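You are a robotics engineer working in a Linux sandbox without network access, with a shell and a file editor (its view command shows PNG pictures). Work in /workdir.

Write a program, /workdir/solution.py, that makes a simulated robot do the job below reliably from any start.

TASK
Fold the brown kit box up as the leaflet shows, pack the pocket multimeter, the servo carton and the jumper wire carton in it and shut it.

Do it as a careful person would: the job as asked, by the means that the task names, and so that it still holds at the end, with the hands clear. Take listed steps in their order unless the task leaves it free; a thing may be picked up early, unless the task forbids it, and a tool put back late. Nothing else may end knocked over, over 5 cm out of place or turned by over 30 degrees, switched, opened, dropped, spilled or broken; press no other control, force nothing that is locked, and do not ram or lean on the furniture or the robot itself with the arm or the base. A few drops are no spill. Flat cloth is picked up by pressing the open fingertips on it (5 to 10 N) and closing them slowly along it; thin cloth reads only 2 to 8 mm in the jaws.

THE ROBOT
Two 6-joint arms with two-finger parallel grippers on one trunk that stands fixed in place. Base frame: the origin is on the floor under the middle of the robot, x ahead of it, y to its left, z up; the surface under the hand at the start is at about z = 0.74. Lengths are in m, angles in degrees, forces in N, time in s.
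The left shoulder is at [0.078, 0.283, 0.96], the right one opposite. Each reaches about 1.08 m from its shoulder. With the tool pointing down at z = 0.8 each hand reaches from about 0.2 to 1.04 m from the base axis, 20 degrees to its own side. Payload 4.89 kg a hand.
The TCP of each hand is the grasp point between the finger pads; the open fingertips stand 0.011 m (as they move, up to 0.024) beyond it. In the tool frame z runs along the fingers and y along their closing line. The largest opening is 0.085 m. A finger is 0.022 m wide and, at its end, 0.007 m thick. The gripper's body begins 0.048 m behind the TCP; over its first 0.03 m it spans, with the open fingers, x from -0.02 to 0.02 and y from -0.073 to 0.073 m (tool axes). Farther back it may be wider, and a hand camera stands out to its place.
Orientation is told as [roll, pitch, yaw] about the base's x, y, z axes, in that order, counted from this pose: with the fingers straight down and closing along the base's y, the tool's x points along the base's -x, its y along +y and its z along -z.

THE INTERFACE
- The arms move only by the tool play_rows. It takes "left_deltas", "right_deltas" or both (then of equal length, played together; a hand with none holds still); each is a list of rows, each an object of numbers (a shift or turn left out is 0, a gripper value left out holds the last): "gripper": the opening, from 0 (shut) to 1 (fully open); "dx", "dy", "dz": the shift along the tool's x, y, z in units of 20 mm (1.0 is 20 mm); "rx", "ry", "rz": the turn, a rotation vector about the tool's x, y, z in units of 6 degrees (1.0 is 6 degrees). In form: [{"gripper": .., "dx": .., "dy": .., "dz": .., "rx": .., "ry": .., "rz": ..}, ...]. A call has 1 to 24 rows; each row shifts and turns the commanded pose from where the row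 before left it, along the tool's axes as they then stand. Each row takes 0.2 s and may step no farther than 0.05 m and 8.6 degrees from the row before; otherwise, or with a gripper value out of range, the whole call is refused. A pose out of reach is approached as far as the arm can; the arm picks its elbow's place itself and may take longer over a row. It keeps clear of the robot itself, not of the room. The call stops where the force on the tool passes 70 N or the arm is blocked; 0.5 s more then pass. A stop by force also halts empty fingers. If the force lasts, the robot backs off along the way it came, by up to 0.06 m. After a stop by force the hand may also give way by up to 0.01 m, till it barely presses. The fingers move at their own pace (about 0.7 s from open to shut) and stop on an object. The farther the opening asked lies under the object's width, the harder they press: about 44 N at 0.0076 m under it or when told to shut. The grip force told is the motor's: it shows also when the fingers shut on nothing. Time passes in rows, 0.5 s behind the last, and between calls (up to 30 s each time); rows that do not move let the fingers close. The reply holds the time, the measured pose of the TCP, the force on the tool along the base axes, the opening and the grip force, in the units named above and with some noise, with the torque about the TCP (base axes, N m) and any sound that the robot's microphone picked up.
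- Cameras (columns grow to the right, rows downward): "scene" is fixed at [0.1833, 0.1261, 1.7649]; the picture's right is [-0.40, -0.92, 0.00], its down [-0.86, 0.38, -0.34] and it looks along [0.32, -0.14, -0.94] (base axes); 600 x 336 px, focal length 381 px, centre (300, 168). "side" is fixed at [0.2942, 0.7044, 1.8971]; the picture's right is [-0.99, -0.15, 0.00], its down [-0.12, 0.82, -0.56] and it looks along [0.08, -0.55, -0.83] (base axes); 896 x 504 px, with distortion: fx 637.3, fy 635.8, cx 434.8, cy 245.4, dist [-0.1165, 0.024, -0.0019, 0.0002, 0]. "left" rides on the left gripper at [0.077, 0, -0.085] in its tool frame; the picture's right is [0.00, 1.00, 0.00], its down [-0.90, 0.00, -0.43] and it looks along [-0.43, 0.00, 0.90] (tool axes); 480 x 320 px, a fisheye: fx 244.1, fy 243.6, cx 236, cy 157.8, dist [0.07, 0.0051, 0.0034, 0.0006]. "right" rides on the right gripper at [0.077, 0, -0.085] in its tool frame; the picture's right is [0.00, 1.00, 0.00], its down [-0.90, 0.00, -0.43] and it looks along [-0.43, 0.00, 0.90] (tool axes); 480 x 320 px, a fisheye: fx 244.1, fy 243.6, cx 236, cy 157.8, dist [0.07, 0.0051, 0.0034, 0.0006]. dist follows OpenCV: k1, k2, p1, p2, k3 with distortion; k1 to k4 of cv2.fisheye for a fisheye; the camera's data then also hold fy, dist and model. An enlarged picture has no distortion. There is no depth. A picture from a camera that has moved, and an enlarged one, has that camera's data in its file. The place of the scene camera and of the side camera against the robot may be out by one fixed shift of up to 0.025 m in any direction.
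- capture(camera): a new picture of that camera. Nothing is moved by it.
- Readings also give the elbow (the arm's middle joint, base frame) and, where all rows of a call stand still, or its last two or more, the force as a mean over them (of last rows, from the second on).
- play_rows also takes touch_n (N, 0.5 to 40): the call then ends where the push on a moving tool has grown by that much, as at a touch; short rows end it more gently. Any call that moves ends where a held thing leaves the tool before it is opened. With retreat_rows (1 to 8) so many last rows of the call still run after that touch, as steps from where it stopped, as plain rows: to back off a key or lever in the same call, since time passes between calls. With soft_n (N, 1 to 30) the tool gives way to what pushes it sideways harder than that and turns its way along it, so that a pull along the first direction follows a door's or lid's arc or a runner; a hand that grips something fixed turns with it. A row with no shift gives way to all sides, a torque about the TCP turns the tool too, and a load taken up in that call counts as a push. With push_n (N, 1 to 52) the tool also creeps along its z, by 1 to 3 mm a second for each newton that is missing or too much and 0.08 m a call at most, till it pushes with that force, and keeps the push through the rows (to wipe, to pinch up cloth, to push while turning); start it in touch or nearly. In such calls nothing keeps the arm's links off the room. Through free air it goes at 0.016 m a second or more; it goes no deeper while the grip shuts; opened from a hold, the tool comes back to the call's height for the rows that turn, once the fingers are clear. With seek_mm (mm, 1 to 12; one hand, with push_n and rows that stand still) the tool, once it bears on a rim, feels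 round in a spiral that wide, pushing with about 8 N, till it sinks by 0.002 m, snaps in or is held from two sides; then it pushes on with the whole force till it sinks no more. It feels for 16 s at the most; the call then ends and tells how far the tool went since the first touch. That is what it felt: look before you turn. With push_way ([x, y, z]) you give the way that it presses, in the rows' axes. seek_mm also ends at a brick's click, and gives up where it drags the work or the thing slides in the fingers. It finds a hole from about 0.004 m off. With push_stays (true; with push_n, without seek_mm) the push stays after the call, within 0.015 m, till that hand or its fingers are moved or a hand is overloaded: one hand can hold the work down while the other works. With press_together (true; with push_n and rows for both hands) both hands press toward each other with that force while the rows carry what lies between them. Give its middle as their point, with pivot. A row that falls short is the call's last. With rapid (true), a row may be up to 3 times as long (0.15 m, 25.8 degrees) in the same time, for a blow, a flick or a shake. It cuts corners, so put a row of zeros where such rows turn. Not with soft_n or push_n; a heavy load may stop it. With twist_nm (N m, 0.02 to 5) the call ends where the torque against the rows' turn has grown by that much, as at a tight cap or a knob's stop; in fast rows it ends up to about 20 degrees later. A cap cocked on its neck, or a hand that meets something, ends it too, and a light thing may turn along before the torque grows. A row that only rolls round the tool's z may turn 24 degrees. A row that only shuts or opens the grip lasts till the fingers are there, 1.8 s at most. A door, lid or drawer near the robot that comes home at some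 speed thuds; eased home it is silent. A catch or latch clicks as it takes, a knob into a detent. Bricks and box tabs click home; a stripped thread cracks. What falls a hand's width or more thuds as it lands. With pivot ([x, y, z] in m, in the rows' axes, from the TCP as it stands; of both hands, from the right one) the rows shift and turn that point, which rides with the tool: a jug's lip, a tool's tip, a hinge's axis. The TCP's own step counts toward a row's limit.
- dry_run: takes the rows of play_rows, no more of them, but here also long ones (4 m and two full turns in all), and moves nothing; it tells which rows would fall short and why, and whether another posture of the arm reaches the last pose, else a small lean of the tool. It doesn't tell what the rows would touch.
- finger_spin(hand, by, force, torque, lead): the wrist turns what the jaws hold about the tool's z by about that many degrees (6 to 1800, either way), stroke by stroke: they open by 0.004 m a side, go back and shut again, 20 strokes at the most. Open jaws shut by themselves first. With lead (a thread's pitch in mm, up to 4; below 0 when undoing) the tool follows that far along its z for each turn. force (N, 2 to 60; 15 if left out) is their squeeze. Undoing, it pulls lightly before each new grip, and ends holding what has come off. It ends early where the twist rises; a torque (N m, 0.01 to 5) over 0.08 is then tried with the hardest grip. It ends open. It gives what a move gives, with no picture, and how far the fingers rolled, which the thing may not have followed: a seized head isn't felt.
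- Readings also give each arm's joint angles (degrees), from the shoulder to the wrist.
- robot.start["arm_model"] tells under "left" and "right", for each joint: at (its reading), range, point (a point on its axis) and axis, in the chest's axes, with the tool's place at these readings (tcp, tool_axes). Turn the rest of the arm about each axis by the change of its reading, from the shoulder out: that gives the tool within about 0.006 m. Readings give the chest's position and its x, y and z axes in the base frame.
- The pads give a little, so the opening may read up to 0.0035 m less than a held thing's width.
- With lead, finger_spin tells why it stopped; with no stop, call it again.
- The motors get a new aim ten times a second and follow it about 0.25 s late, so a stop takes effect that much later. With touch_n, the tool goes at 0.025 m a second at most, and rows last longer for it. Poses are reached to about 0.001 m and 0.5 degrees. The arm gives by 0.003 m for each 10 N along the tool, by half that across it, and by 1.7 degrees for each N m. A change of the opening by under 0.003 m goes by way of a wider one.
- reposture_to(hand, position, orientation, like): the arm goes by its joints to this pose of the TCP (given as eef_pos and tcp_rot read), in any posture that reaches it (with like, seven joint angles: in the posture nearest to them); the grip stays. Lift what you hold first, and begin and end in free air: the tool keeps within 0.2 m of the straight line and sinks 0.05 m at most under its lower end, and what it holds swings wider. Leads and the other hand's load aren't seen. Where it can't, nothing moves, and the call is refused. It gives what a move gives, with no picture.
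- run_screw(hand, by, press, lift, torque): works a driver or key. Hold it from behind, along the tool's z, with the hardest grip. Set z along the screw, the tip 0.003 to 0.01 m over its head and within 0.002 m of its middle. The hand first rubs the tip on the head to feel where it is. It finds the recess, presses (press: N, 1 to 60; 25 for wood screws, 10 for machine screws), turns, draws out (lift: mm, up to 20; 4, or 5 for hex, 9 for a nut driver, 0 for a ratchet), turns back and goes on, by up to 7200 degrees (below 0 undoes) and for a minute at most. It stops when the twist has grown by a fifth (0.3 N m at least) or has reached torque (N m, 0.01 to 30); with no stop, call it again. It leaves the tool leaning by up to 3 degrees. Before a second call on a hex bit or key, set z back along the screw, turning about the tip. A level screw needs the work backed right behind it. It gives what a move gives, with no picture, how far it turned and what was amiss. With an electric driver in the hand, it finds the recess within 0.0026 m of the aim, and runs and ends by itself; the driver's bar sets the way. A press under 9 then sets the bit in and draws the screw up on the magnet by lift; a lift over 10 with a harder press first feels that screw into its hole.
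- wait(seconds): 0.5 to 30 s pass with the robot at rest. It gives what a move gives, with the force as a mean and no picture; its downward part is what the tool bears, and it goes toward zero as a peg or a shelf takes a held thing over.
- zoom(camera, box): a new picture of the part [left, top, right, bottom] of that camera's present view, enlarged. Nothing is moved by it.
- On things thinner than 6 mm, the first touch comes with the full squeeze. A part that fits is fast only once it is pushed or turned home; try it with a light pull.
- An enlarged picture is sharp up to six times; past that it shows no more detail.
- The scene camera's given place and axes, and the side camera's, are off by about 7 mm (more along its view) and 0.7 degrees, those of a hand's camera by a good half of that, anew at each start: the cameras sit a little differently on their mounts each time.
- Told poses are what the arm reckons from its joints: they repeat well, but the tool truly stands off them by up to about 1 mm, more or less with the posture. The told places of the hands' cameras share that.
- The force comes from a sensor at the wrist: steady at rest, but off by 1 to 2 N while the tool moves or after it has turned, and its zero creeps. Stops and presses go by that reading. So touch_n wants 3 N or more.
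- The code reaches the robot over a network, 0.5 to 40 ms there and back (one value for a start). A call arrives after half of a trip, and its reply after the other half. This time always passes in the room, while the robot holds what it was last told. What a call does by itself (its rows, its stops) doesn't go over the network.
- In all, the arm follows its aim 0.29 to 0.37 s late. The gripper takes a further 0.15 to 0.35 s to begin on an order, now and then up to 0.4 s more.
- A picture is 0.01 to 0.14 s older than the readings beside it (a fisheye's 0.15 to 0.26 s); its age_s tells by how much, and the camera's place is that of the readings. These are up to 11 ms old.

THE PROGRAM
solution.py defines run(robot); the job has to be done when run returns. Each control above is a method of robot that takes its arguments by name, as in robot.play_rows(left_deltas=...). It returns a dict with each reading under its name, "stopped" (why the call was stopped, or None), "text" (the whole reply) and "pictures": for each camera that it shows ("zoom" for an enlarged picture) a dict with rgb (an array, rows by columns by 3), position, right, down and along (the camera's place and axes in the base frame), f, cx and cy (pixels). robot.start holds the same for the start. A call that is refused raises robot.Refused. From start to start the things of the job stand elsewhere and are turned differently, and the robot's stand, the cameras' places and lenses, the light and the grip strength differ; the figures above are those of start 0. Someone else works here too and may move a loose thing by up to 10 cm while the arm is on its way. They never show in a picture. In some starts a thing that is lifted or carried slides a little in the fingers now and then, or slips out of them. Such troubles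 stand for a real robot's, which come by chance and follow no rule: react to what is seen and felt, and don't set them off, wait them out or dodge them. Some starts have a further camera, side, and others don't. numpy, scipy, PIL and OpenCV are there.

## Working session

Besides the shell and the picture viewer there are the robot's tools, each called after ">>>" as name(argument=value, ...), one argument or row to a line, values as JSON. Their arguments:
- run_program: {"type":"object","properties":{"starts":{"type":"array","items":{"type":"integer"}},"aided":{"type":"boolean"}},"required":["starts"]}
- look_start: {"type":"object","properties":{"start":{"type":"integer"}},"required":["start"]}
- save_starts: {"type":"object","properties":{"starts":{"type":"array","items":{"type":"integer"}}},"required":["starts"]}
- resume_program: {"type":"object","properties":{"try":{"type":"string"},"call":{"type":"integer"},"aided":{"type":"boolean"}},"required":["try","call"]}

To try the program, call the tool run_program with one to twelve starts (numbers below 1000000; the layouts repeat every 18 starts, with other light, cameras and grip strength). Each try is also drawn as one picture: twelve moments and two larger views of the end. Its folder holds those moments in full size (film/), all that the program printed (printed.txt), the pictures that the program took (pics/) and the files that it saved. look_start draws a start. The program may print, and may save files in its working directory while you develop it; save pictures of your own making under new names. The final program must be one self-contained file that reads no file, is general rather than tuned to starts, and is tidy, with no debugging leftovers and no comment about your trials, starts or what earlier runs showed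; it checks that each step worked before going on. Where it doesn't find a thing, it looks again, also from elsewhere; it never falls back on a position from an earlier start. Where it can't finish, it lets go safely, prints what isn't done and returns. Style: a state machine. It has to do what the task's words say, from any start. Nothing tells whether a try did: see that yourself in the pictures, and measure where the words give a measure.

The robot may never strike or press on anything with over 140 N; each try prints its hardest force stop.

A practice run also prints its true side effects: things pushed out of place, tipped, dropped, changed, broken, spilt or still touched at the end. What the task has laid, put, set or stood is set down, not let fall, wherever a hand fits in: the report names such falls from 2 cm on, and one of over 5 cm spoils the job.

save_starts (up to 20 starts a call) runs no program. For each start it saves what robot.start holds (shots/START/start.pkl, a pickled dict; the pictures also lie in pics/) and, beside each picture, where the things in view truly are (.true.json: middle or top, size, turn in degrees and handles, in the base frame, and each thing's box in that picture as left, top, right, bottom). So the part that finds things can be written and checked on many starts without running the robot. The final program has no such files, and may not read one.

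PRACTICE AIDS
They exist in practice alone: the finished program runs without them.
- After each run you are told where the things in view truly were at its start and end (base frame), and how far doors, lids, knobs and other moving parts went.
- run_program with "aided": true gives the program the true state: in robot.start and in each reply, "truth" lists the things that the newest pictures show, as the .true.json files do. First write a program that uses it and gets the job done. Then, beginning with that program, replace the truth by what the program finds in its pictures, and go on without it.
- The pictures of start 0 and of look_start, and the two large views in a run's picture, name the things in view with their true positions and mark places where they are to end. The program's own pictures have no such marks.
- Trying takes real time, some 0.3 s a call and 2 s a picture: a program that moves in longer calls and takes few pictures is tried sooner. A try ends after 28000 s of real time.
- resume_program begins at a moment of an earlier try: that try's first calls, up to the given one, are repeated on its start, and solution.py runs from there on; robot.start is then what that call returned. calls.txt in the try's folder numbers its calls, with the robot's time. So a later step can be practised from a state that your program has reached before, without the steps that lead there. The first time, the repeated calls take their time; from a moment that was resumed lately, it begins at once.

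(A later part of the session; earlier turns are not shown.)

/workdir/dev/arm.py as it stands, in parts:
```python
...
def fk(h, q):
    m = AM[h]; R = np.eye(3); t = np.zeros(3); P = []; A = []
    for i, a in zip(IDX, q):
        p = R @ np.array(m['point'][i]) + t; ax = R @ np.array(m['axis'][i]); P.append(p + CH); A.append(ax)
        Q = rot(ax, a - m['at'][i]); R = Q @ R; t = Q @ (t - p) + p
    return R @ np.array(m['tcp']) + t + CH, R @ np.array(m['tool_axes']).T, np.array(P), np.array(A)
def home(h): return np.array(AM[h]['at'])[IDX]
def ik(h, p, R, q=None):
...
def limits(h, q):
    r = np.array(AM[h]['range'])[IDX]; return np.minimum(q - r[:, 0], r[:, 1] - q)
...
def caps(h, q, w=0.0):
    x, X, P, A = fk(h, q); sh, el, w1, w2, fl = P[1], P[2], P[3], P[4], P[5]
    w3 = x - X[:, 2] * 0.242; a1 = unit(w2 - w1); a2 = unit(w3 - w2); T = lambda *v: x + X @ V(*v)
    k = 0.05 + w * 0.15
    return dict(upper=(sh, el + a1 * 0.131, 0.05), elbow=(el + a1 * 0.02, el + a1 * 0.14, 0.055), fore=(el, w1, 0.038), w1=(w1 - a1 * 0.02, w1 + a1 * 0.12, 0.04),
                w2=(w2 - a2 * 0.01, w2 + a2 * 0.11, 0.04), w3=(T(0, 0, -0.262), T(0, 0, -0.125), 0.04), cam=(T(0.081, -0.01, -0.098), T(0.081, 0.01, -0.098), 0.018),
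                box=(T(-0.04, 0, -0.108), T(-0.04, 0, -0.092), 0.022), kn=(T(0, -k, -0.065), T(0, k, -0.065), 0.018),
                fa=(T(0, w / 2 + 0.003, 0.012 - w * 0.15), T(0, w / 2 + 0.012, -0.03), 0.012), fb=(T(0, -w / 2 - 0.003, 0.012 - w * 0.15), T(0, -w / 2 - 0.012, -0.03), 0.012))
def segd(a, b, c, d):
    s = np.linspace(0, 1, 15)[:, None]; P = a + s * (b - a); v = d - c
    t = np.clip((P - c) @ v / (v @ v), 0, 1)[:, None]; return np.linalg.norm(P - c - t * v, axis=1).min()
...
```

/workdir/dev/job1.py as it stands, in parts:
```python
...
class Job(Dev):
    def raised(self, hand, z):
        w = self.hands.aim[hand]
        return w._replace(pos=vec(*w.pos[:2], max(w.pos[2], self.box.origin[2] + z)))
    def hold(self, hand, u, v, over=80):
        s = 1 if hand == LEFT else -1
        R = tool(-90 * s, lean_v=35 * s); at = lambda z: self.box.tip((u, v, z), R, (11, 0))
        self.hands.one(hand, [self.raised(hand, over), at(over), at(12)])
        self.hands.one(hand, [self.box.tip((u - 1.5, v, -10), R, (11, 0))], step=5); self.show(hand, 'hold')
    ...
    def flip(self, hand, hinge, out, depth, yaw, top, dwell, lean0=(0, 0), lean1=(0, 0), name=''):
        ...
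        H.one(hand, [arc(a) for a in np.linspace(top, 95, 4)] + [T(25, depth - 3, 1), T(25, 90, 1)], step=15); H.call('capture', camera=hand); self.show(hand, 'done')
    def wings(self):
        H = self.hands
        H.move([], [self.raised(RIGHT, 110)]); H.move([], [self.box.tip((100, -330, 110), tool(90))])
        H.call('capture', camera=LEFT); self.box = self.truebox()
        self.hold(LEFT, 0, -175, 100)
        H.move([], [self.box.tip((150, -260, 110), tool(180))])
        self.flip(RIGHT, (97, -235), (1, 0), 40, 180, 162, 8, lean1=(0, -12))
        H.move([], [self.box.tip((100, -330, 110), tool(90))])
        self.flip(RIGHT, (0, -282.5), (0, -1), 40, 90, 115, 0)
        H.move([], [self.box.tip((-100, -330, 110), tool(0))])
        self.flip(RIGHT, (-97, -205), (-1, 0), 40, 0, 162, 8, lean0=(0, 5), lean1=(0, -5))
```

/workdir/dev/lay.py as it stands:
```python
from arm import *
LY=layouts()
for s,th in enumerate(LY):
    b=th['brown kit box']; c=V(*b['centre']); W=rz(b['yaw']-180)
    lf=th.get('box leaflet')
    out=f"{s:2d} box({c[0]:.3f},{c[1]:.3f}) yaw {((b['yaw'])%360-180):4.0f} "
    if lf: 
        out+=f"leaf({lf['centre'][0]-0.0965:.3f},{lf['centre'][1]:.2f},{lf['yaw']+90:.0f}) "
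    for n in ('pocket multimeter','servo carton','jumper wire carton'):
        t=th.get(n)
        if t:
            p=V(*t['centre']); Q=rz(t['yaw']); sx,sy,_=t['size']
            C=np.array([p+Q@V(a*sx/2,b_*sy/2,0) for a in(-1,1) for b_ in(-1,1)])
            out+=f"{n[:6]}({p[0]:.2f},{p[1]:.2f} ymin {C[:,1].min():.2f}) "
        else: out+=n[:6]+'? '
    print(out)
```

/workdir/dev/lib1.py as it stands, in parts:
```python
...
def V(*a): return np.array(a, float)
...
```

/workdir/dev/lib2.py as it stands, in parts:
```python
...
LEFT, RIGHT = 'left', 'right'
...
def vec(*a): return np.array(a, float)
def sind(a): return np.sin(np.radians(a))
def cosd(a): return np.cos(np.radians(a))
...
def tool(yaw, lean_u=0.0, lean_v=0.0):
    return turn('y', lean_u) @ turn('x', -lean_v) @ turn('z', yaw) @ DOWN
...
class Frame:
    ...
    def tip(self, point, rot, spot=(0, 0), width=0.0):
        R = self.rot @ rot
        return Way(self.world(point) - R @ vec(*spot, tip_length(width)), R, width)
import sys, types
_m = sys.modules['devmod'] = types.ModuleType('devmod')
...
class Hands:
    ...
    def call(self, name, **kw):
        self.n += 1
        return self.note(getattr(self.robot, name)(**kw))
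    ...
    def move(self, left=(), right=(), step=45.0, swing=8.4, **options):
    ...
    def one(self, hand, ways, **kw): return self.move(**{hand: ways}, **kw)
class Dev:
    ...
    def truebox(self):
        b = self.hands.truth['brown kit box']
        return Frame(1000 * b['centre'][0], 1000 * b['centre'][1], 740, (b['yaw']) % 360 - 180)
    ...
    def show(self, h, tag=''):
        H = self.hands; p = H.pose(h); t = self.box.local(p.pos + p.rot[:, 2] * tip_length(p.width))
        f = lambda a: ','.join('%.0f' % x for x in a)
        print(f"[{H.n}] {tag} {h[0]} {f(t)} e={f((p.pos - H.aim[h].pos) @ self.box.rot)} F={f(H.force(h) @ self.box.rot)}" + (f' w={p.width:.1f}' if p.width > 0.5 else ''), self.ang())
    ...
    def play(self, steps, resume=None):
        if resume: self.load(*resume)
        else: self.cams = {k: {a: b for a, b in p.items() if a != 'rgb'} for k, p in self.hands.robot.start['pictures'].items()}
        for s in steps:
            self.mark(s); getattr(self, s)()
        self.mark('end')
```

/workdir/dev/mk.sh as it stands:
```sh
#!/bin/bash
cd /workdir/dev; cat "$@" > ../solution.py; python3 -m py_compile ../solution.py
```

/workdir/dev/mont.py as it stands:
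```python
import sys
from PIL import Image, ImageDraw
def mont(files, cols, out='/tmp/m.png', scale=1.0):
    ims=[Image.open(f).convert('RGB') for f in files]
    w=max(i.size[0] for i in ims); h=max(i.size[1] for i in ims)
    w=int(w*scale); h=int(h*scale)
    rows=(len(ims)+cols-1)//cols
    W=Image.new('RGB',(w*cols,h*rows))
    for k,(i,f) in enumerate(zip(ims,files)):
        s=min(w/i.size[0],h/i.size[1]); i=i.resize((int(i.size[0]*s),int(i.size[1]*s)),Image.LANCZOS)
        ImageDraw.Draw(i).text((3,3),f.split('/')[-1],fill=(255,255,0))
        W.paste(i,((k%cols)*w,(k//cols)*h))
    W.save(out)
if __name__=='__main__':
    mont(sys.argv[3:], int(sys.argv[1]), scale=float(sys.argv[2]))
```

```bash
cd /workdir/dev; python3 - <<'E'
s=open('job1.py').read()
a=s.index("    def wings(self):")
s=s[:a]+'''    def hold2(self, hand, u, v, yaw, lean, over=80):
        R = tool(yaw, *lean); spot = (11 * np.sign(-R[2, 0]), 0); at = lambda z: self.box.tip((u, v, z), R, spot)
        self.hands.one(hand, [self.raised(hand, over), at(over), at(12)])
        self.hands.one(hand, [self.box.tip((u - 1.5, v, -10), R, spot)], step=5); self.show(hand, 'hold')
    def wings(self):
        H = self.hands
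        H.call('capture', camera=LEFT); self.box = self.truebox()
        self.hold(RIGHT, 0, -240, 100)
        H.move([self.box.tip((100, -100, 110), tool(0))])
        self.flip(LEFT, (97, -195), (1, 0), 40, 0, 162, 8, lean1=(0, 12))
    def wing2(self):
        H = self.hands
        H.move([self.box.tip((0, -100, 110), tool(90)), self.box.tip((-100, -120, 110), tool(NEAR_YAW))])
        self.flip(LEFT, (-97, -195), (-1, 0), 40, NEAR_YAW, 162, 8, lean0=(0, 5), lean1=(0, 12))
    def flap(self):
        H = self.hands
        H.move([self.box.tip((0, -100, 110), tool(90)), self.box.tip((0, -100, 110), tool(0))])
        H.move([], [self.raised(RIGHT, 110)]); H.move([], [self.box.tip((0, -330, 110), tool(90))])
        self.hold(LEFT, 0, -190, 110)
        self.flip(RIGHT, (0, -282.5), (0, -1), 40, 90, 115, 0)
NEAR_YAW = 130
'''
open('job1.py','w').write(s)
E
cat > r.py <<'E'
STEPS = ['place', 'front', 'wings', 'wing2', 'flap']
NEAR_YAW = 0
def run(robot):
    j = Job(robot); j.play(['wings'], (29, 'end'))
E
./mk.sh lib2.py job1.py r.py; python3 fake.py $(seq 0 17) | sed 's/| place[^|]*//; s/| front[^|]*//'
```

```text
0 goal=(418,-130) t=128 calls=59  | wing2: gap=-26(cam-upper@38) | flap: gap=6(cam-upper@47)
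1 goal=(406,-130) t=127 calls=59  | wing2: gap=-38(cam-upper@38) | flap: gap=-7(cam-upper@47)
2 goal=(383,-130) t=128 calls=59  | wing2: gap=-59(cam-upper@38) | flap: gap=-33(cam-upper@47)
3 goal=(366,-213) t=128 calls=59  | wings: lim=-99(left no ik@28) | wing2: gap=-70(w2-upper@38) | flap: gap=-37(w3-upper@47)
4 goal=(424,-240) t=128 calls=59  | wings: lim=-99(left no ik@28) | wing2: lim=-99(left no ik@37) gap=-39(w2-upper@38) | flap: gap=1(w2-upper@47)
5 goal=(364,-198) t=128 calls=59  | wings: lim=-99(left no ik@28) | wing2: gap=-69(w3-upper@38) | flap: gap=-36(cam-upper@47)
6 goal=(432,-165) t=128 calls=59  | wings: lim=-99(left no ik@28) | wing2: gap=-11(cam-upper@38) | flap: gap=15(cam-upper@47)
7 goal=(450,-208) t=128 calls=59  | wings: lim=-99(left no ik@28) | wing2: lim=4(l2@37) gap=-8(w2-upper@38)
8 goal=(468,-130) t=128 calls=59  | wings: lim=-99(left no ik@28)
9 goal=(484,-130) t=128 calls=59  | wings: lim=-99(left no ik@28)
10 goal=(382,-262) t=128 calls=59  | wings: lim=-99(left no ik@28) | wing2: lim=-99(left no ik@37) gap=-72(w2-upper@39) | flap: gap=-39(w2-upper@47)
11 goal=(458,-133) t=128 calls=59  | wings: lim=-99(left no ik@28) | wing2: gap=21(cam-upper@38)
12 goal=(405,-221) t=128 calls=59  | wings: lim=-99(left no ik@28) | wing2: gap=-46(w2-upper@38) | flap: gap=-6(w2-upper@47)
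13 goal=(470,-133) t=128 calls=59  | wings: lim=-99(left no ik@28)
14 goal=(346,-176) t=128 calls=59  | wing2: gap=-78(w3-upper@38) | flap: gap=-50(cam-upper@47)
15 goal=(475,-236) t=127 calls=59  | wings: lim=-99(left no ik@27) | wing2: lim=-99(left no ik@37) gap=-1(w2-upper@38) jump=-38(l5@37)
16 goal=(408,-200) t=128 calls=59  | wings: lim=-99(left no ik@28) | wing2: gap=-35(w2-upper@38) | flap: gap=-6(cam-upper@47)
17 goal=(432,-130) t=127 calls=59  | wing2: gap=-8(cam-upper@38) | flap: gap=23(cam-upper@47)
```

```bash
cd /workdir/dev; cat arm.py; python3 lay.py 2>/dev/null | head -40
```

```text
import pickle, numpy as np
from lib1 import *
ST = pickle.load(open('/workdir/shots/0/start.pkl', 'rb'))
AM = ST['arm_model']; CH = V(0, 0, 0.96); IDX = [0, 1, 3, 4, 5, 6]
def fk(h, q):
    m = AM[h]; R = np.eye(3); t = np.zeros(3); P = []; A = []
    for i, a in zip(IDX, q):
        p = R @ np.array(m['point'][i]) + t; ax = R @ np.array(m['axis'][i]); P.append(p + CH); A.append(ax)
        Q = rot(ax, a - m['at'][i]); R = Q @ R; t = Q @ (t - p) + p
    return R @ np.array(m['tcp']) + t + CH, R @ np.array(m['tool_axes']).T, np.array(P), np.array(A)
def home(h): return np.array(AM[h]['at'])[IDX]
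def ik(h, p, R, q=None):
    q = home(h) if q is None else np.array(q)
    for it in range(100):
        x, X, P, A = fk(h, q)
        e = np.r_[p - x, Rot.from_matrix(R @ X.T).as_rotvec()]
        if np.abs(e).max() < 2e-4: return q
        J = np.vstack([np.cross(A, x - P).T, A.T])
        d = np.degrees(J.T @ np.linalg.solve(J @ J.T + 1e-4 * np.eye(6), e)); q = q + d * min(1, 15 / np.abs(d).max())
    return None
def limits(h, q):
    r = np.array(AM[h]['range'])[IDX]; return np.minimum(q - r[:, 0], r[:, 1] - q)
def unit(v): return v / np.linalg.norm(v)
def caps(h, q, w=0.0):
    x, X, P, A = fk(h, q); sh, el, w1, w2, fl = P[1], P[2], P[3], P[4], P[5]
    w3 = x - X[:, 2] * 0.242; a1 = unit(w2 - w1); a2 = unit(w3 - w2); T = lambda *v: x + X @ V(*v)
    k = 0.05 + w * 0.15
    return dict(upper=(sh, el + a1 * 0.131, 0.05), elbow=(el + a1 * 0.02, el + a1 * 0.14, 0.055), fore=(el, w1, 0.038), w1=(w1 - a1 * 0.02, w1 + a1 * 0.12, 0.04),
                w2=(w2 - a2 * 0.01, w2 + a2 * 0.11, 0.04), w3=(T(0, 0, -0.262), T(0, 0, -0.125), 0.04), cam=(T(0.081, -0.01, -0.098), T(0.081, 0.01, -0.098), 0.018),
                box=(T(-0.04, 0, -0.108), T(-0.04, 0, -0.092), 0.022), kn=(T(0, -k, -0.065), T(0, k, -0.065), 0.018),
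                fa=(T(0, w / 2 + 0.003, 0.012 - w * 0.15), T(0, w / 2 + 0.012, -0.03), 0.012), fb=(T(0, -w / 2 - 0.003, 0.012 - w * 0.15), T(0, -w / 2 - 0.012, -0.03), 0.012))
def segd(a, b, c, d):
    s = np.linspace(0, 1, 15)[:, None]; P = a + s * (b - a); v = d - c
    t = np.clip((P - c) @ v / (v @ v), 0, 1)[:, None]; return np.linalg.norm(P - c - t * v, axis=1).min()
def clear(ql, qr, wl=0, wr=0):
    A, B = caps(L, ql, wl), caps(Rt, qr, wr)
    return min((round(segd(*A[i][:2], *B[j][:2]) - A[i][2] - B[j][2], 3), i, j) for i in A for j in B)
def layouts():
    import json, glob
    out = []
    for s in range(18):
        th = {}
        for f in glob.glob(f'/workdir/shots/{s}/pics/*.true.json'):
            for t in json.load(open(f))['things']: th[t['name']] = t
        out.append(th)
    return out
if __name__ == '__main__':
    class B(Bot):
        def __init__(s): s.c = V(0.416, -0.117, 0.74); s.W = rz(-18)
    b = B()
    ql = ik(L, *b.tip(0.051, 0, -0.0103, rpy(0, 0, -179.9))); qr = ik(Rt, *b.tip(-0.1354, 0, 0.042, rpy(0, 0, 0)))
    print(ql, qr, clear(ql, qr, 0.085))
    ql = ik(L, *b.tip(0.0, 0.03, 0.0064, rx(-20) @ rpy(0, 0, -90))); qr = ik(Rt, *b.tip(-0.0803, -0.03, 0.0215, rpy(0, 0, 0)))
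    print(ql, qr, clear(ql, qr, 0.0))
 0 box(0.416,-0.117) yaw  -18 leaf(0.632,-0.03,3) pocket(0.30,0.27 ymin 0.23) servo (0.41,0.18 ymin 0.14) jumper(0.55,0.14 ymin 0.10) 
 1 box(0.419,-0.158) yaw    1 leaf(0.621,-0.08,-6) pocket(0.34,0.20 ymin 0.15) servo (0.47,0.13 ymin 0.10) jumper(0.61,0.20 ymin 0.16) 
 2 box(0.382,-0.068) yaw   19 leaf(0.598,-0.09,0) pocket(0.29,0.15 ymin 0.10) servo (0.41,0.19 ymin 0.16) jumper(0.51,0.15 ymin 0.10) 
 3 box(0.398,-0.194) yaw  -12 leaf(0.581,-0.26,1) pocket(0.30,0.06 ymin 0.03) servo (0.40,0.12 ymin 0.08) jumper(0.58,0.05 ymin 0.00) 
 4 box(0.415,-0.209) yaw  -28 leaf(0.639,-0.32,2) pocket(0.33,0.06 ymin 0.01) servo (0.41,0.06 ymin 0.02) jumper(0.57,0.02 ymin -0.02) 
 5 box(0.377,-0.204) yaw   19 leaf(0.580,-0.12,5) pocket(0.28,0.07 ymin 0.02) servo (0.28,0.18 ymin 0.14) jumper(0.49,0.11 ymin 0.06) 
 6 box(0.452,-0.176) yaw  -15 leaf(0.646,-0.17,1) pocket(0.33,0.12 ymin 0.07) servo (0.46,0.09 ymin 0.05) jumper(0.56,0.10 ymin 0.07) 
 7 box(0.460,-0.179) yaw   -6 leaf(0.664,-0.16,5) pocket(0.38,0.16 ymin 0.11) servo (0.61,0.14 ymin 0.10) jumper(0.51,0.05 ymin 0.03) 
 8 box(0.451,-0.090) yaw   -3 leaf(0.682,-0.12,-3) pocket(0.45,0.20 ymin 0.16) servo (0.71,0.16 ymin 0.12) jumper(0.60,0.15 ymin 0.11) 
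 9 box(0.517,-0.127) yaw  -17 leaf(0.699,-0.19,0) pocket(0.38,0.15 ymin 0.10) servo (0.49,0.13 ymin 0.10) jumper(0.61,0.15 ymin 0.12) 
10 box(0.393,-0.267) yaw  -12 leaf(0.597,-0.24,0) pocket(0.38,0.06 ymin 0.01) servo (0.54,-0.01 ymin -0.04) jumper(0.47,0.10 ymin 0.05) 
11 box(0.472,-0.124) yaw   -3 leaf(0.673,-0.17,4) pocket(0.37,0.14 ymin 0.09) servo (0.53,0.12 ymin 0.08) jumper(0.66,0.14 ymin 0.12) 
12 box(0.407,-0.176) yaw  -24 leaf(0.620,-0.17,-2) pocket(0.52,0.15 ymin 0.11) servo (0.34,0.07 ymin 0.03) jumper(0.54,0.04 ymin 0.02) 
13 box(0.510,-0.166) yaw  -10 leaf(0.684,-0.16,-3) pocket(0.38,0.19 ymin 0.14) servo (0.51,0.12 ymin 0.10) jumper(0.72,0.14 ymin 0.10) 
14 box(0.347,-0.115) yaw   -2 leaf(0.561,-0.25,-5) pocket(0.29,0.16 ymin 0.11) servo (0.47,0.08 ymin 0.04) jumper(0.45,0.17 ymin 0.14) 
15 box(0.492,-0.223) yaw    1 pocket(0.38,0.08 ymin 0.03) servo (0.45,0.07 ymin 0.03) jumper(0.64,0.03 ymin -0.00) 
16 box(0.413,-0.193) yaw  -11 leaf(0.623,-0.10,-2) pocket(0.41,0.14 ymin 0.10) servo (0.43,0.06 ymin 0.03) jumper(0.54,0.12 ymin 0.08) 
17 box(0.456,-0.155) yaw   -5 leaf(0.647,-0.09,1) pocket(0.34,0.15 ymin 0.10) servo (0.48,0.16 ymin 0.12) jumper(0.60,0.19 ymin 0.16) 
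```

```bash
cd /workdir/dev; cat > scan.py <<'E'
import sys, itertools, numpy as np
from arm import *
G = {}; exec(open('/workdir/dev/lib2.py').read().split('import sys, types')[0], G)
tool, Frame = G['tool'], G['Frame']
def seed(h, yaw):
    q = home(h).copy(); q[5] += -yaw if SGN < 0 else yaw; return q
q0 = home(L).copy(); R0_ = fk(L, q0)[1]; q0[5] += 10; SGN = np.sign(Rot.from_matrix(fk(L, q0)[1] @ R0_.T).as_rotvec()[2])
def info(h, way, yaw, leafx):
    q = ik(h, way.pos / 1000, way.rot, seed(h, yaw))
    if q is None: return None
    C = caps(h, q, way.width / 1000); m = {'lim': 3 * (limits(h, q).min() - 5)}
    pts = np.array([c[0] + np.linspace(0, 1, 8)[:, None] * (c[1] - c[0]) for c in C.values()]); rad = np.array([c[2] for c in C.values()])
    m['table'] = 1000 * (pts[:-2, :, 2].min(1) - rad[:-2] - 0.74).min() - 8
    m['trunk'] = 1000 * (np.hypot(np.maximum(pts[1:, :, 0] - 0.14, 0), np.maximum(pts[1:, :, 2] - 0.80, 0)).min(1) - rad[1:]).min() - 15
    Q = pts - V(leafx / 1000, 0, 0.74); t = np.clip(Q[..., 0] * 0.454 + Q[..., 2] * 0.891, 0, 0.297)
    m['leaf'] = 1000 * (np.hypot(Q[..., 0] - t * 0.454, Q[..., 2] - t * 0.891).min(1) - rad).min() - 15
    m['self'] = min(1000 * (segd(*C[k][:2], *C[j][:2]) - C[k][2] - C[j][2]) for k in ('w2', 'w3', 'cam', 'kn', 'box') for j in ('upper', 'fore') if (k, j) != ('w2', 'fore')) - 25
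    k = min(m, key=m.get)
    return m[k], k, pts.reshape(-1, 3), np.repeat(rad, 8)
def gap(a, b): return 1000 * (np.linalg.norm(a[2][:, None] - b[2][None], axis=-1) - a[3][:, None] - b[3][None]).min() - 30
def scan(x, y, s, worker):
    box = Frame(x, y, 740, 0); holder = L if worker == Rt else Rt; Ws, Hs = [], []
    for yaw, lean, v in itertools.product((0, 180 if worker == Rt else -180), (-25, -12, 0, 12, 25), (-190, -255)):
        R = tool(yaw, lean_v=lean); I = [info(worker, box.tip((s * u, v, z), R), yaw, x + 215) for u, z in ((157, 0), (70, 14))]
        if all(I) and min(i[0] for i in I) > -30: Ws.append(((yaw, lean, v), I))
    for yaw, az, u, v in itertools.product((-90, 0, 90), (-135, -90, -45, 0, 45, 90, 135, 180), (-s * 40,), (-165, -260)):
        R = tool(yaw, 30 * np.cos(np.radians(az)), 30 * np.sin(np.radians(az))); i = info(holder, box.tip((u, v, 8), R), yaw, x + 215)
        if i and i[0] > -10: Hs.append(((yaw, az, u, v), i))
    best = max(((min(h[0], *(i[0] for i in I), *(gap(i, h) for i in I)), w, k) for w, I in Ws for k, h in Hs), default=(-99,))
    return f'x={x} y={y} {"far " if s > 0 else "near"} {worker:5s} {best[0]:.0f} {best[1:]}'
if __name__ == '__main__':
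    from multiprocessing import Pool
    with Pool(2) as P:
        for r in P.starmap(scan, [(x, y, s, w) for s in (-1, 1) for w in (L, Rt) for x in (346, 382, 475) for y in (-240, -160, -60)]): print(r)
E
time python3 scan.py
```

```text
x=346 y=-240 near left  -18 ((0, 25, -190), (-90, 45, 40, -165))
x=346 y=-160 near left  -3 ((0, 25, -255), (-90, 45, 40, -165))
x=346 y=-60 near left  13 ((0, 25, -190), (90, 0, 40, -260))
x=382 y=-240 near left  -13 ((0, 25, -190), (90, 0, 40, -165))
x=382 y=-160 near left  6 ((0, 25, -255), (90, 0, 40, -165))
x=382 y=-60 near left  28 ((-180, 12, -190), (90, 0, 40, -260))
x=475 y=-240 near left  33 ((-180, 25, -190), (90, 0, 40, -260))
x=475 y=-160 near left  38 ((-180, 12, -190), (90, -45, 40, -260))
x=475 y=-60 near left  42 ((0, 12, -190), (0, -45, 40, -260))
x=346 y=-240 near right -21 ((0, -25, -255), (90, 135, 40, -165))
x=346 y=-160 near right -99 ()
x=346 y=-60 near right 13 ((0, 25, -190), (90, 0, 40, -260))
x=382 y=-240 near right -8 ((0, -25, -255), (90, 135, 40, -165))
x=382 y=-160 near right -23 ((0, 25, -190), (90, 45, 40, -165))
x=382 y=-60 near right 13 ((0, 25, -190), (90, 0, 40, -260))
x=475 y=-240 near right 23 ((0, -25, -255), (90, 90, 40, -165))
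x=475 y=-160 near right 4 ((0, 25, -190), (-90, 45, 40, -260))
x=475 y=-60 near right 20 ((0, 25, -255), (-90, 45, 40, -165))
x=346 y=-240 far  left  29 ((0, 12, -190), (0, -90, -40, -260))
x=346 y=-160 far  left  24 ((0, 25, -190), (90, -45, -40, -260))
x=346 y=-60 far  left  24 ((0, 25, -190), (90, -45, -40, -260))
x=382 y=-240 far  left  27 ((0, 25, -190), (90, -90, -40, -260))
x=382 y=-160 far  left  24 ((0, 25, -190), (90, -45, -40, -260))
x=382 y=-60 far  left  31 ((0, 0, -255), (0, 135, -40, -165))
x=475 y=-240 far  left  -99 ()
x=475 y=-160 far  left  30 ((0, 12, -190), (90, -90, -40, -260))
x=475 y=-60 far  left  30 ((0, 12, -190), (90, -90, -40, -260))
x=346 y=-240 far  right 31 ((0, 0, -255), (-90, 90, -40, -165))
x=346 y=-160 far  right 32 ((0, 0, -255), (-90, 90, -40, -165))
x=346 y=-60 far  right 31 ((0, 0, -255), (-90, 135, -40, -165))
x=382 y=-240 far  right 31 ((0, 0, -255), (-90, 90, -40, -165))
x=382 y=-160 far  right 31 ((0, 0, -255), (-90, 90, -40, -165))
x=382 y=-60 far  right 31 ((0, 0, -255), (0, 135, -40, -165))
x=475 y=-240 far  right 31 ((0, 0, -255), (0, 135, -40, -165))
x=475 y=-160 far  right 31 ((0, 0, -255), (0, 135, -40, -165))
x=475 y=-60 far  right 31 ((0, 0, -255), (0, 135, -40, -165))
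real	0m17.294s
user	0m33.744s
sys	0m0.070s
```

```bash
cd /workdir/dev; python3 - <<'E'
s=open('job1.py').read()
a=s.index("    def wings(self):")
s=s[:a]+'''    def wings(self):
        H = self.hands
        H.call('capture', camera=LEFT); self.box = self.truebox()
        H.move([], [self.raised(RIGHT, 110)]); H.move([], [self.box.tip((0, -250, 110), tool(90))])
        H.move([self.box.tip((60, 0, 130), tool(-90))])
        w = H.aim[LEFT]; H.move([self.box.tip((0, 78, 130), tool(-180), width=30), self.box.tip((0, 78, 20), tool(-180), width=30)])
        H.move([self.box.tip((0, 78, 20), tool(-180))] * 6)
        self.box = Frame(*self.goal2, 740, 0)
        H.move([self.box.tip((0, 78, 21), tool(-180))], step=20)
        H.move([self.box.tip((0, 78, 21), tool(-180), width=30)] * 4); H.move([self.box.tip((0, 78, 120), tool(-180), width=30), self.box.tip((0, 0, 120), tool(-180), width=0)])
        H.call('capture', camera=LEFT); self.show(LEFT, 'moved')
        if not hasattr(self, 'fake'): self.box = self.truebox()
        self.hold2(RIGHT, 40, -255, 90, (30, 0), 100)
        self.flip(LEFT, (-97, -190), (-1, 0), 40, -180, 162, 8, lean0=(0, 10), lean1=(0, 12))
    def wing2(self):
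        H = self.hands
        H.move([self.box.tip((0, -50, 110), tool(-90))])
        self.hold(LEFT, -20, -165, 110)
        H.move([], [self.raised(RIGHT, 110), self.box.tip((100, -280, 110), tool(0))])
        self.flip(RIGHT, (97, -245), (1, 0), 40, 0, 162, 8, lean1=(0, -12))
    def flap(self):
        H = self.hands
        H.move([], [self.box.tip((60, -330, 110), tool(90))])
        self.flip(RIGHT, (0, -282.5), (0, -1), 40, 90, 115, 0)
'''
open('job1.py','w').write(s)
E
cat > r.py <<'E'
STEPS = ['place', 'front', 'wings', 'wing2', 'flap']
Job.goal2 = (420, -40)
def run(robot):
    j = Job(robot); j.play(STEPS[2:], (29, 'end'))
E
./mk.sh lib2.py job1.py r.py; python3 fake.py 0 -v
```

```text
0 goal=(418,-130) t=137 calls=66 
   place: jump=-14(r3@2) lim=8(r2@3) table=69(rkn@4) leaf=45(rfa@1) trunk=152(rkn@3) self=59(rw2-upper@3) gap=251(box-box@5)
   front: jump=-9(r3@8) lim=19(r2@9) table=31(rcam@9) leaf=162(rkn@9) trunk=189(rw1@9) self=76(rw3-fore@8) gap=32(cam-box@21)
   wings: jump=-9(l5@27) lim=19(r2@25) table=24(rkn@35) leaf=100(rkn@35) trunk=80(lbox@37) self=76(rw3-fore@25) gap=55(w3-upper@36)
   wing2: jump=-9(l3@46) lim=31(r2@53) table=31(lcam@47) leaf=62(rbox@50) trunk=152(lfb@45) self=77(lw3-fore@47) gap=76(kn-kn@53)
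   flap: jump=-11(r3@59) lim=18(r2@60) table=71(rkn@60) leaf=124(rfa@58) trunk=212(rw1@60) self=82(rw3-fore@58) gap=64(box-box@63)
```

>>> resume_program(
  try="029_start0",
  call=96,
  aided=true,
)

```text
start 0: the program ran to its end; ended at 316 s after 43 calls; force stops 0; side effects: homebox lid is still touched; picture: runs/032_start0/film.png
truly, at the start (base frame, m): brown kit box middle [0.416, -0.117, 0.741], turned 162.0 degrees; pocket multimeter middle [0.303, 0.266, 0.748], turned -105.0 degrees; brown kit box inside top [0.416, -0.118, 0.743], turned 162.0 degrees; servo carton middle [0.414, 0.177, 0.75], turned 75.0 degrees; jumper wire carton middle [0.548, 0.143, 0.748], turned -132.0 degrees; box leaflet middle [0.729, -0.027, 0.873], turned -87.0 degrees; brown kit box left back ear middle [0.504, -0.255, 0.741], turned to 0.0 degrees (shut 90.0, open 0.0); wiring chart middle [0.747, 0.585, 0.915], turned -90.0 degrees; brown kit box left side middle [0.536, -0.154, 0.741], turned to 0.0 degrees (shut 90.0, open 0.0); yellow patch plug middle [0.45, 0.328, 0.746], turned -90.0 degrees; yellow patch plug middle [0.45, 0.418, 0.746], turned -90.0 degrees; blue patch plug middle [0.45, 0.473, 0.746], turned -90.0 degrees; brown kit box left lid wing middle [0.463, -0.351, 0.741], turned to 0.0 degrees (shut 90.0, open 0.0); brown kit box left front ear middle [0.568, -0.052, 0.741], turned to -0.0 degrees (shut 90.0, open 0.0); yellow patch lead middle [0.349, 0.373, 0.743]; blue patch plug middle [0.45, 0.563, 0.746], turned -90.0 degrees
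truly, at the end (base frame, m): brown kit box middle [0.422, -0.039, 0.742], turned 179.0 degrees; pocket multimeter middle [0.303, 0.266, 0.748], turned -105.0 degrees; brown kit box inside top [0.422, -0.041, 0.743], turned 179.0 degrees; servo carton middle [0.414, 0.177, 0.75], turned 75.0 degrees; jumper wire carton middle [0.548, 0.143, 0.748], turned -132.0 degrees; brown kit box lid middle [0.42, -0.245, 0.741], turned to 0.2 degrees (shut 90.0, open 0.0); brown kit box back wall middle [0.421, -0.145, 0.741], turned to -0.1 degrees (shut 90.0, open 0.0); brown kit box right lid wing middle [0.324, -0.247, 0.76], turned to 93.4 degrees (shut 90.0, open 0.0); brown kit box right back ear middle [0.346, -0.118, 0.765], turned to 86.4 degrees (shut 90.0, open 0.0); brown kit box lid flap middle [0.419, -0.333, 0.758], turned to 55.9 degrees (shut 90.0, open 0.0); brown kit box left back ear middle [0.496, -0.119, 0.765], turned to 86.8 degrees (shut 90.0, open 0.0); brown kit box left lid wing middle [0.515, -0.249, 0.76], turned to 96.2 degrees (shut 90.0, open 0.0); brown kit box right side middle [0.32, -0.038, 0.766], turned to 90.1 degrees (shut 90.0, open 0.0); brown kit box left side middle [0.523, -0.04, 0.766], turned to 90.1 degrees (shut 90.0, open 0.0); brown kit box inner wall middle [0.423, 0.036, 0.766], turned to 90.5 degrees (shut 90.0, open 0.0); brown kit box wall top middle [0.423, 0.04, 0.79], turned to 88.6 degrees (shut 90.0, open 0.0)
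truly, parts that move: brown kit box left back ear turns from 90 (shut) to 0 (open) degrees: 0 at the start, 0 to 87 on the way, 86.8 at the end; brown kit box left side turns from 90 (shut) to 0 (open) degrees: 0 at the start, 0 to 90.1 on the way, 90.1 at the end; brown kit box left lid wing turns from 90 (shut) to 0 (open) degrees: 0 at the start, 0 to 161.6 on the way, 96.2 at the end; brown kit box left front ear turns from 90 (shut) to 0 (open) degrees: -0 at the start, -0 to 89.6 on the way, 89.6 at the end; brown kit box back wall turns from 90 (shut) to 0 (open) degrees: 0.4 at the start, -0.3 to 0.4 on the way, -0.1 at the end; brown kit box right back ear turns from 90 (shut) to 0 (open) degrees: 86.5 at the start, 86.4 to 86.5 on the way, 86.4 at the end; brown kit box wall top turns from 90 (shut) to 0 (open) degrees: 89.9 at the start, 88.6 to 90.1 on the way, 88.6 at the end; brown kit box right side turns from 90 (shut) to 0 (open) degrees: 90.1 at the start, 90.1 to 90.1 on the way, 90.1 at the end
== wings call=96 t=217.0
[106] moved l -0,0,121 e=-0,0,1 F=-4,6,1 innerwall=90 walltop=89 box=-1,0,1,y0,t0
[108] hold r 40,-266,3 e=2,0,13 F=-7,-1,47 box=0,0,2,y0,t0
[110] preload l -147,-189,2 e=-5,1,1 F=-18,9,2 box=2,0,2,y0,t0
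[111] pried l -137,-189,28 e=-4,1,2 F=-17,10,6 Rlidwing=41
[115] over l -78,-190,16 e=1,0,3 F=-4,6,4 Rlidwing=157
[117] done l -133,-190,92 e=0,-0,2 F=-3,6,1 Rlidwing=94
== wing2 call=117 t=263.4
[120] hold l -20,-174,9 e=1,0,13 F=-4,10,25 box=2,0,1,y0,t0
[123] preload r 147,-246,1 e=5,-1,1 F=14,-4,-1 box=3,0,2,y-1,t0
[124] pried r 137,-247,27 e=5,-2,2 F=15,-4,5 Llidwing=42
[128] over r 79,-245,13 e=0,0,1 F=2,1,3 Llidwing=162 Rlidwing=93 box=3,-1,2,y-1,t0
[130] done r 133,-244,89 e=-1,1,-0 F=0,-0,-1 Llidwing=96
== flap call=130 t=298.6
[133] preload r 1,-333,1 e=1,-5,0 F=-1,-19,3 box=3,0,2,y-1,t0
[134] pried r 1,-322,27 e=1,-4,3 F=-1,-20,10 lidflap=42 box=3,1,2,y-1,t0
[137] over r 0,-283,30 e=0,-1,-0 F=-1,-7,2 lidflap=111
[139] done r 0,-318,89 e=-0,0,-1 F=-2,-2,1 lidflap=56
== end call=139 t=316.0
```

```bash
cd /workdir/dev; cat >> job1.py <<'E'
    def see(self, tag, hand=RIGHT):
        self.hands.call('capture', camera='scene'); self.show(hand, tag)
    def lift(self):
        H = self.hands
        H.move([self.raised(LEFT, 110)]); self.hold(LEFT, 0, -5, 110)
        if not hasattr(self, 'fake'): H.call('capture', camera='scene'); self.box = self.truebox()
        def T(a, w, pull=0, up=0):
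            lean = np.interp(a, [15, 90], [0, 35]); r = 201 + pull
            return self.box.tip((0, -81.5 - r * cosd(a) + 12 * sind(lean), 1.5 + up + r * sind(a) + 12 * cosd(lean)), tool(0, lean_v=lean), (0, 0), w)
        H.move([], [T(0, 60, 8, 80), T(0, 60, 8)])
        H.move([], [T(0, 0)] * 8); self.show(RIGHT, 'pinched')
        for a0, a1 in ((0, 30), (30, 60), (60, 90)):
            H.move([], [T(a, 0, 1.5) for a in np.linspace(a0, a1, 7)[1:]], step=20); self.see(f'up {a1}')
        H.call('wait', seconds=5)
        H.move([], [T(a, 0, 0) for a in (80, 70, 60, 52)], step=25); self.see('back')
        H.move([], [T(52, 60)] * 4 + [T(52, 60, 0, 60)]); self.see('released')
    def shut(self):
        H = self.hands
        def F(v, z, lean=35): return self.box.tip((0, v, z), tool(-90, lean_v=lean), (-11, 0))
        def P(v, z, lean, w=60): return self.box.tip((0, v, z), tool(0, lean_v=-lean), (0, w / 2), w)
        def lid(b, l, s, lean, off=1.5):
            d = b + l
            return P(-81.5 - 48.2 * cosd(b) - s * cosd(d) - off * sind(d), 1.5 + 48.2 * sind(b) + s * sind(d) - off * cosd(d), lean)
        H.move([self.raised(LEFT, 110), F(95, 90), F(95, 30), F(84, 30)])
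        H.move([], [P(-290, 200, 30), P(-270, 130, 55), lid(40, 0, 135, 55)]); self.see('behind')
        H.move([], [lid(b, 0, 135, 55, 6) for b in (50, 60, 70, 80, 90)], step=20); self.see('upright')
        H.move([], [lid(90, 10, 100, 60, 5), lid(90, 20, 55, 65, 3)], step=15); self.see('slid')
        for l in (35, 50, 62, 72):
            s = 50; top = vec(s * sind(l) - 1.5 * cosd(l), s * cosd(l) + 1.5 * sind(l))
            lean = np.degrees(np.arccos((top[0] + 1.5) / 60))
            H.move([], [lid(90, l, s, lean)], step=8); self.see(f'lid {l} lean {lean:.0f}')
        def flap(l, f, d=22):
            a = 90 - l; g = a - f
            return F(-81.5 + 152.8 * cosd(a) + d * cosd(g) - 1.5 * sind(g), 49.7 + 152.8 * sind(a) + d * sind(g) + 1.5 * cosd(g))
        H.move([F(110, 45), F(110, 85), flap(72, 45, 30)], step=20); self.see('at flap', LEFT)
        H.move([flap(72, f) for f in (60, 75, 90, 100, 108)], step=6); self.see('flap in', LEFT)
        H.move([flap(80, 100)], [lid(90, 80, 50, 33)], step=4); self.see('down', LEFT)
        H.move([F(95, 65), F(85, 110), F(58, 100, 15)], step=20); self.see('clear', LEFT)
        H.move([F(58, 50, 15)], step=8); self.see('pressed', LEFT)
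        H.call('wait', seconds=8); self.see('held', LEFT)
        H.move([], [P(-70, 90, 33), P(-150, 170, 20)]); self.see('right off')
        H.move([F(58, 60, 15), F(120, 170, 15)]); self.see('left off', LEFT)
        H.call('wait', seconds=10); self.see('later', LEFT)
E
cat > r.py <<'E'
STEPS = ['place', 'front', 'wings', 'wing2', 'flap', 'lift', 'shut']
Job.goal2 = (420, -40)
def run(robot):
    j = Job(robot); j.play(STEPS[5:], (32, 'end'))
E
./mk.sh lib2.py job1.py r.py; python3 fake.py 0 -v | tail -2
```

```text
   lift: jump=-10(r3@70) lim=20(r2@70) table=31(lcam@69) leaf=160(lkn@69) trunk=180(lw2@69) self=73(rw3-fore@76) gap=66(w2-kn@76)
   shut: jump=-10(r3@110) lim=19(r2@90) table=36(rkn@90) leaf=170(lkn@83) trunk=186(rw1@90) self=70(rw3-fore@88) gap=76(box-kn@106)
```

>>> resume_program(
  try="032_start0",
  call=139,
  aided=true,
)

```text
start 0: the program ran to its end; ended at 391 s after 50 calls; force stops 0; side effects: none; picture: runs/033_start0/film.png
truly, at the start (base frame, m): brown kit box middle [0.416, -0.117, 0.741], turned 162.0 degrees; pocket multimeter middle [0.303, 0.266, 0.748], turned -105.0 degrees; brown kit box inside top [0.416, -0.118, 0.743], turned 162.0 degrees; servo carton middle [0.414, 0.177, 0.75], turned 75.0 degrees; jumper wire carton middle [0.548, 0.143, 0.748], turned -132.0 degrees; box leaflet middle [0.729, -0.027, 0.873], turned -87.0 degrees; brown kit box left back ear middle [0.504, -0.255, 0.741], turned to 0.0 degrees (shut 90.0, open 0.0); wiring chart middle [0.747, 0.585, 0.915], turned -90.0 degrees; brown kit box left side middle [0.536, -0.154, 0.741], turned to 0.0 degrees (shut 90.0, open 0.0); yellow patch plug middle [0.45, 0.328, 0.746], turned -90.0 degrees; yellow patch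 plug middle [0.45, 0.418, 0.746], turned -90.0 degrees; blue patch plug middle [0.45, 0.473, 0.746], turned -90.0 degrees; brown kit box left lid wing middle [0.463, -0.351, 0.741], turned to 0.0 degrees (shut 90.0, open 0.0); brown kit box left front ear middle [0.568, -0.052, 0.741], turned to -0.0 degrees (shut 90.0, open 0.0); yellow patch lead middle [0.349, 0.373, 0.743]; blue patch plug middle [0.45, 0.563, 0.746], turned -90.0 degrees
truly, at the end (base frame, m): brown kit box middle [0.422, -0.038, 0.741], turned 179.0 degrees; pocket multimeter middle [0.303, 0.266, 0.748], turned -105.0 degrees; brown kit box inside top [0.422, -0.04, 0.743], turned 179.0 degrees; servo carton middle [0.414, 0.177, 0.75], turned 75.0 degrees; jumper wire carton middle [0.548, 0.143, 0.748], turned -132.0 degrees; brown kit box wall top middle [0.423, 0.04, 0.79], turned to 88.9 degrees (shut 90.0, open 0.0); brown kit box lid flap middle [0.423, 0.032, 0.772], turned to 86.9 degrees (shut 90.0, open 0.0); brown kit box front wall middle [0.423, 0.043, 0.766], turned to 89.4 degrees (shut 90.0, open 0.0); brown kit box inner wall middle [0.423, 0.036, 0.766], turned to 90.9 degrees (shut 90.0, open 0.0); brown kit box back wall middle [0.421, -0.121, 0.766], turned to 87.3 degrees (shut 90.0, open 0.0); brown kit box right back ear middle [0.346, -0.116, 0.765], turned to 89.4 degrees (shut 90.0, open 0.0); brown kit box left back ear middle [0.495, -0.118, 0.765], turned to 89.4 degrees (shut 90.0, open 0.0); brown kit box lid middle [0.422, -0.046, 0.79], turned to 91.9 degrees (shut 90.0, open 0.0); brown kit box left lid wing middle [0.517, -0.044, 0.772], turned to 95.3 degrees (shut 90.0, open 0.0); brown kit box right lid wing middle [0.326, -0.041, 0.772], turned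 to 92.8 degrees (shut 90.0, open 0.0); brown kit box right side middle [0.32, -0.037, 0.766], turned to 90.0 degrees (shut 90.0, open 0.0)
truly, parts that move: brown kit box left back ear turns from 90 (shut) to 0 (open) degrees: 0 at the start, 0 to 90.1 on the way, 89.4 at the end; brown kit box left side turns from 90 (shut) to 0 (open) degrees: 0 at the start, 0 to 90.1 on the way, 90 at the end; brown kit box left lid wing turns from 90 (shut) to 0 (open) degrees: 0 at the start, 0 to 161.6 on the way, 95.3 at the end; brown kit box left front ear turns from 90 (shut) to 0 (open) degrees: -0 at the start, -0 to 89.6 on the way, 89.6 at the end; brown kit box back wall turns from 90 (shut) to 0 (open) degrees: 0.4 at the start, -0.3 to 90.5 on the way, 87.3 at the end; brown kit box right back ear turns from 90 (shut) to 0 (open) degrees: 86.5 at the start, 86.4 to 90.1 on the way, 89.4 at the end; brown kit box wall top turns from 90 (shut) to 0 (open) degrees: 89.9 at the start, 88.2 to 90.1 on the way, 88.9 at the end; brown kit box right side turns from 90 (shut) to 0 (open) degrees: 90.1 at the start, 90 to 90.1 on the way, 90 at the end
== lift call=139 t=316.1
[142] hold l 0,-14,9 e=2,-0,13 F=-5,6,27 box=3,1,1,y-1,t0
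[145] pinched r -0,-283,12 e=-0,-0,-1 F=2,-1,1 w=2.7 lidflap=90 box=0,0,1,y0,t0
[147] up 30 r -1,-254,113 e=-1,1,-2 F=-0,3,-3 w=2.7 lid=10 bwall=22 lidflap=64
[149] up 60 r -2,-178,186 e=-2,0,-2 F=-3,-0,-4 w=3.1 lid=9 bwall=53 lidflap=48 Rbear=87 box=0,-1,1,y0,t0
[151] up 90 r -2,-75,211 e=-2,-0,-3 F=-4,-2,-2 w=2.7 Lbear=89 lid=7 bwall=85 lidflap=33 Rbear=89
[154] back r -1,-202,171 e=-1,-0,-0 F=2,-3,2 w=3.1 Lbear=87 lid=3 bwall=50 lidflap=55 Rbear=87
[156] released r -1,-201,230 e=-1,0,-1 F=0,-0,-1 w=60.5 bwall=38 lidflap=56 lid=0
== shut call=156 t=342.7
[159] behind r 1,-245,97 e=1,-5,3 F=2,-16,15 w=62.0 walltop=88 fwall=90 bwall=42 Rbear=86 box=-0,4,2,y1,t0
[161] upright r -0,-104,159 e=-0,0,-1 F=3,-0,-0 w=60.5 Lbear=89 lid=6 fwall=89 bwall=84 Rbear=89 box=0,0,4,y0,t2
[163] slid r -1,-78,74 e=-1,0,-1 F=1,-0,2 w=60.5 Lbear=90 lid=18 bwall=90 Rbear=90 box=-0,1,1,y0,t0
[165] lid 35 lean 61 r -0,-69,65 e=-0,-0,0 F=2,-1,4 w=60.8 lid=32
[167] lid 50 lean 50 r -0,-64,59 e=-0,0,-1 F=0,-2,2 w=60.5 lid=49
[169] lid 62 lean 41 r -0,-60,55 e=-0,1,-0 F=0,-2,1 w=60.5 lid=60
[171] lid 72 lean 36 r -0,-59,48 e=-0,-0,-1 F=2,-1,3 w=60.5 lid=71 box=0,0,1,y0,t0
[173] at flap l 0,100,80 e=0,-1,2 F=-2,6,-0 
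[175] flap in l -0,75,70 e=-0,1,2 F=-2,10,0 lid=75 bwall=88 lidflap=97 box=0,-2,1,y0,t0
[177] down l -0,79,52 e=-0,-0,4 F=-3,7,7 lid=82 lidflap=93 box=0,-1,1,y0,t0
[179] clear l 0,68,99 e=0,-0,2 F=-2,5,0 Lbear=89 lid=84 bwall=86 lidflap=92 Rbear=89 box=-0,1,1,y0,t0
[181] pressed l 0,68,54 e=0,-1,7 F=-4,7,14 Llidwing=95 lid=92 walltop=89 fwall=90 bwall=87 lidflap=87 box=0,0,1,y0,t0
[183] held l 0,68,54 e=0,-1,7 F=-4,7,14 
[185] right off r -1,-178,158 e=-1,1,-2 F=1,1,-0 w=60.5 
[187] left off l -0,130,168 e=-0,-1,1 F=-2,6,1 fwall=89 box=-0,1,1,y0,t0
[189] later l -0,130,169 e=-0,-0,2 F=-2,5,-0 
== end call=189 t=391.0
```

View /workdir/runs/033_start0/film.png

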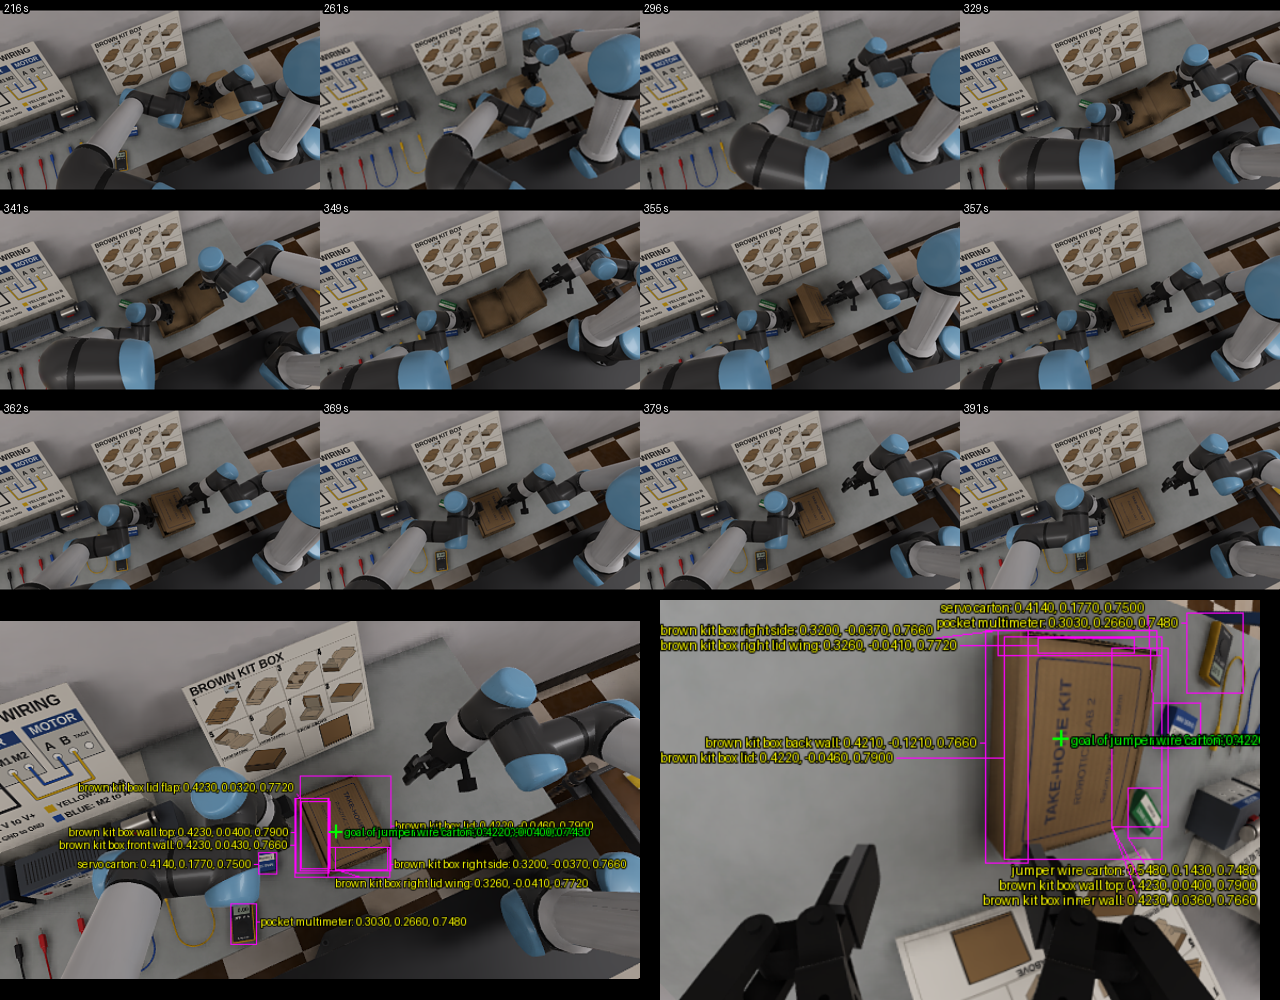

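```bash
cd /workdir; python3 dev/mont.py 2 1 runs/004_start0/pics/0{07,11,14,18}_zoom.png
```

```text
(no output)
```

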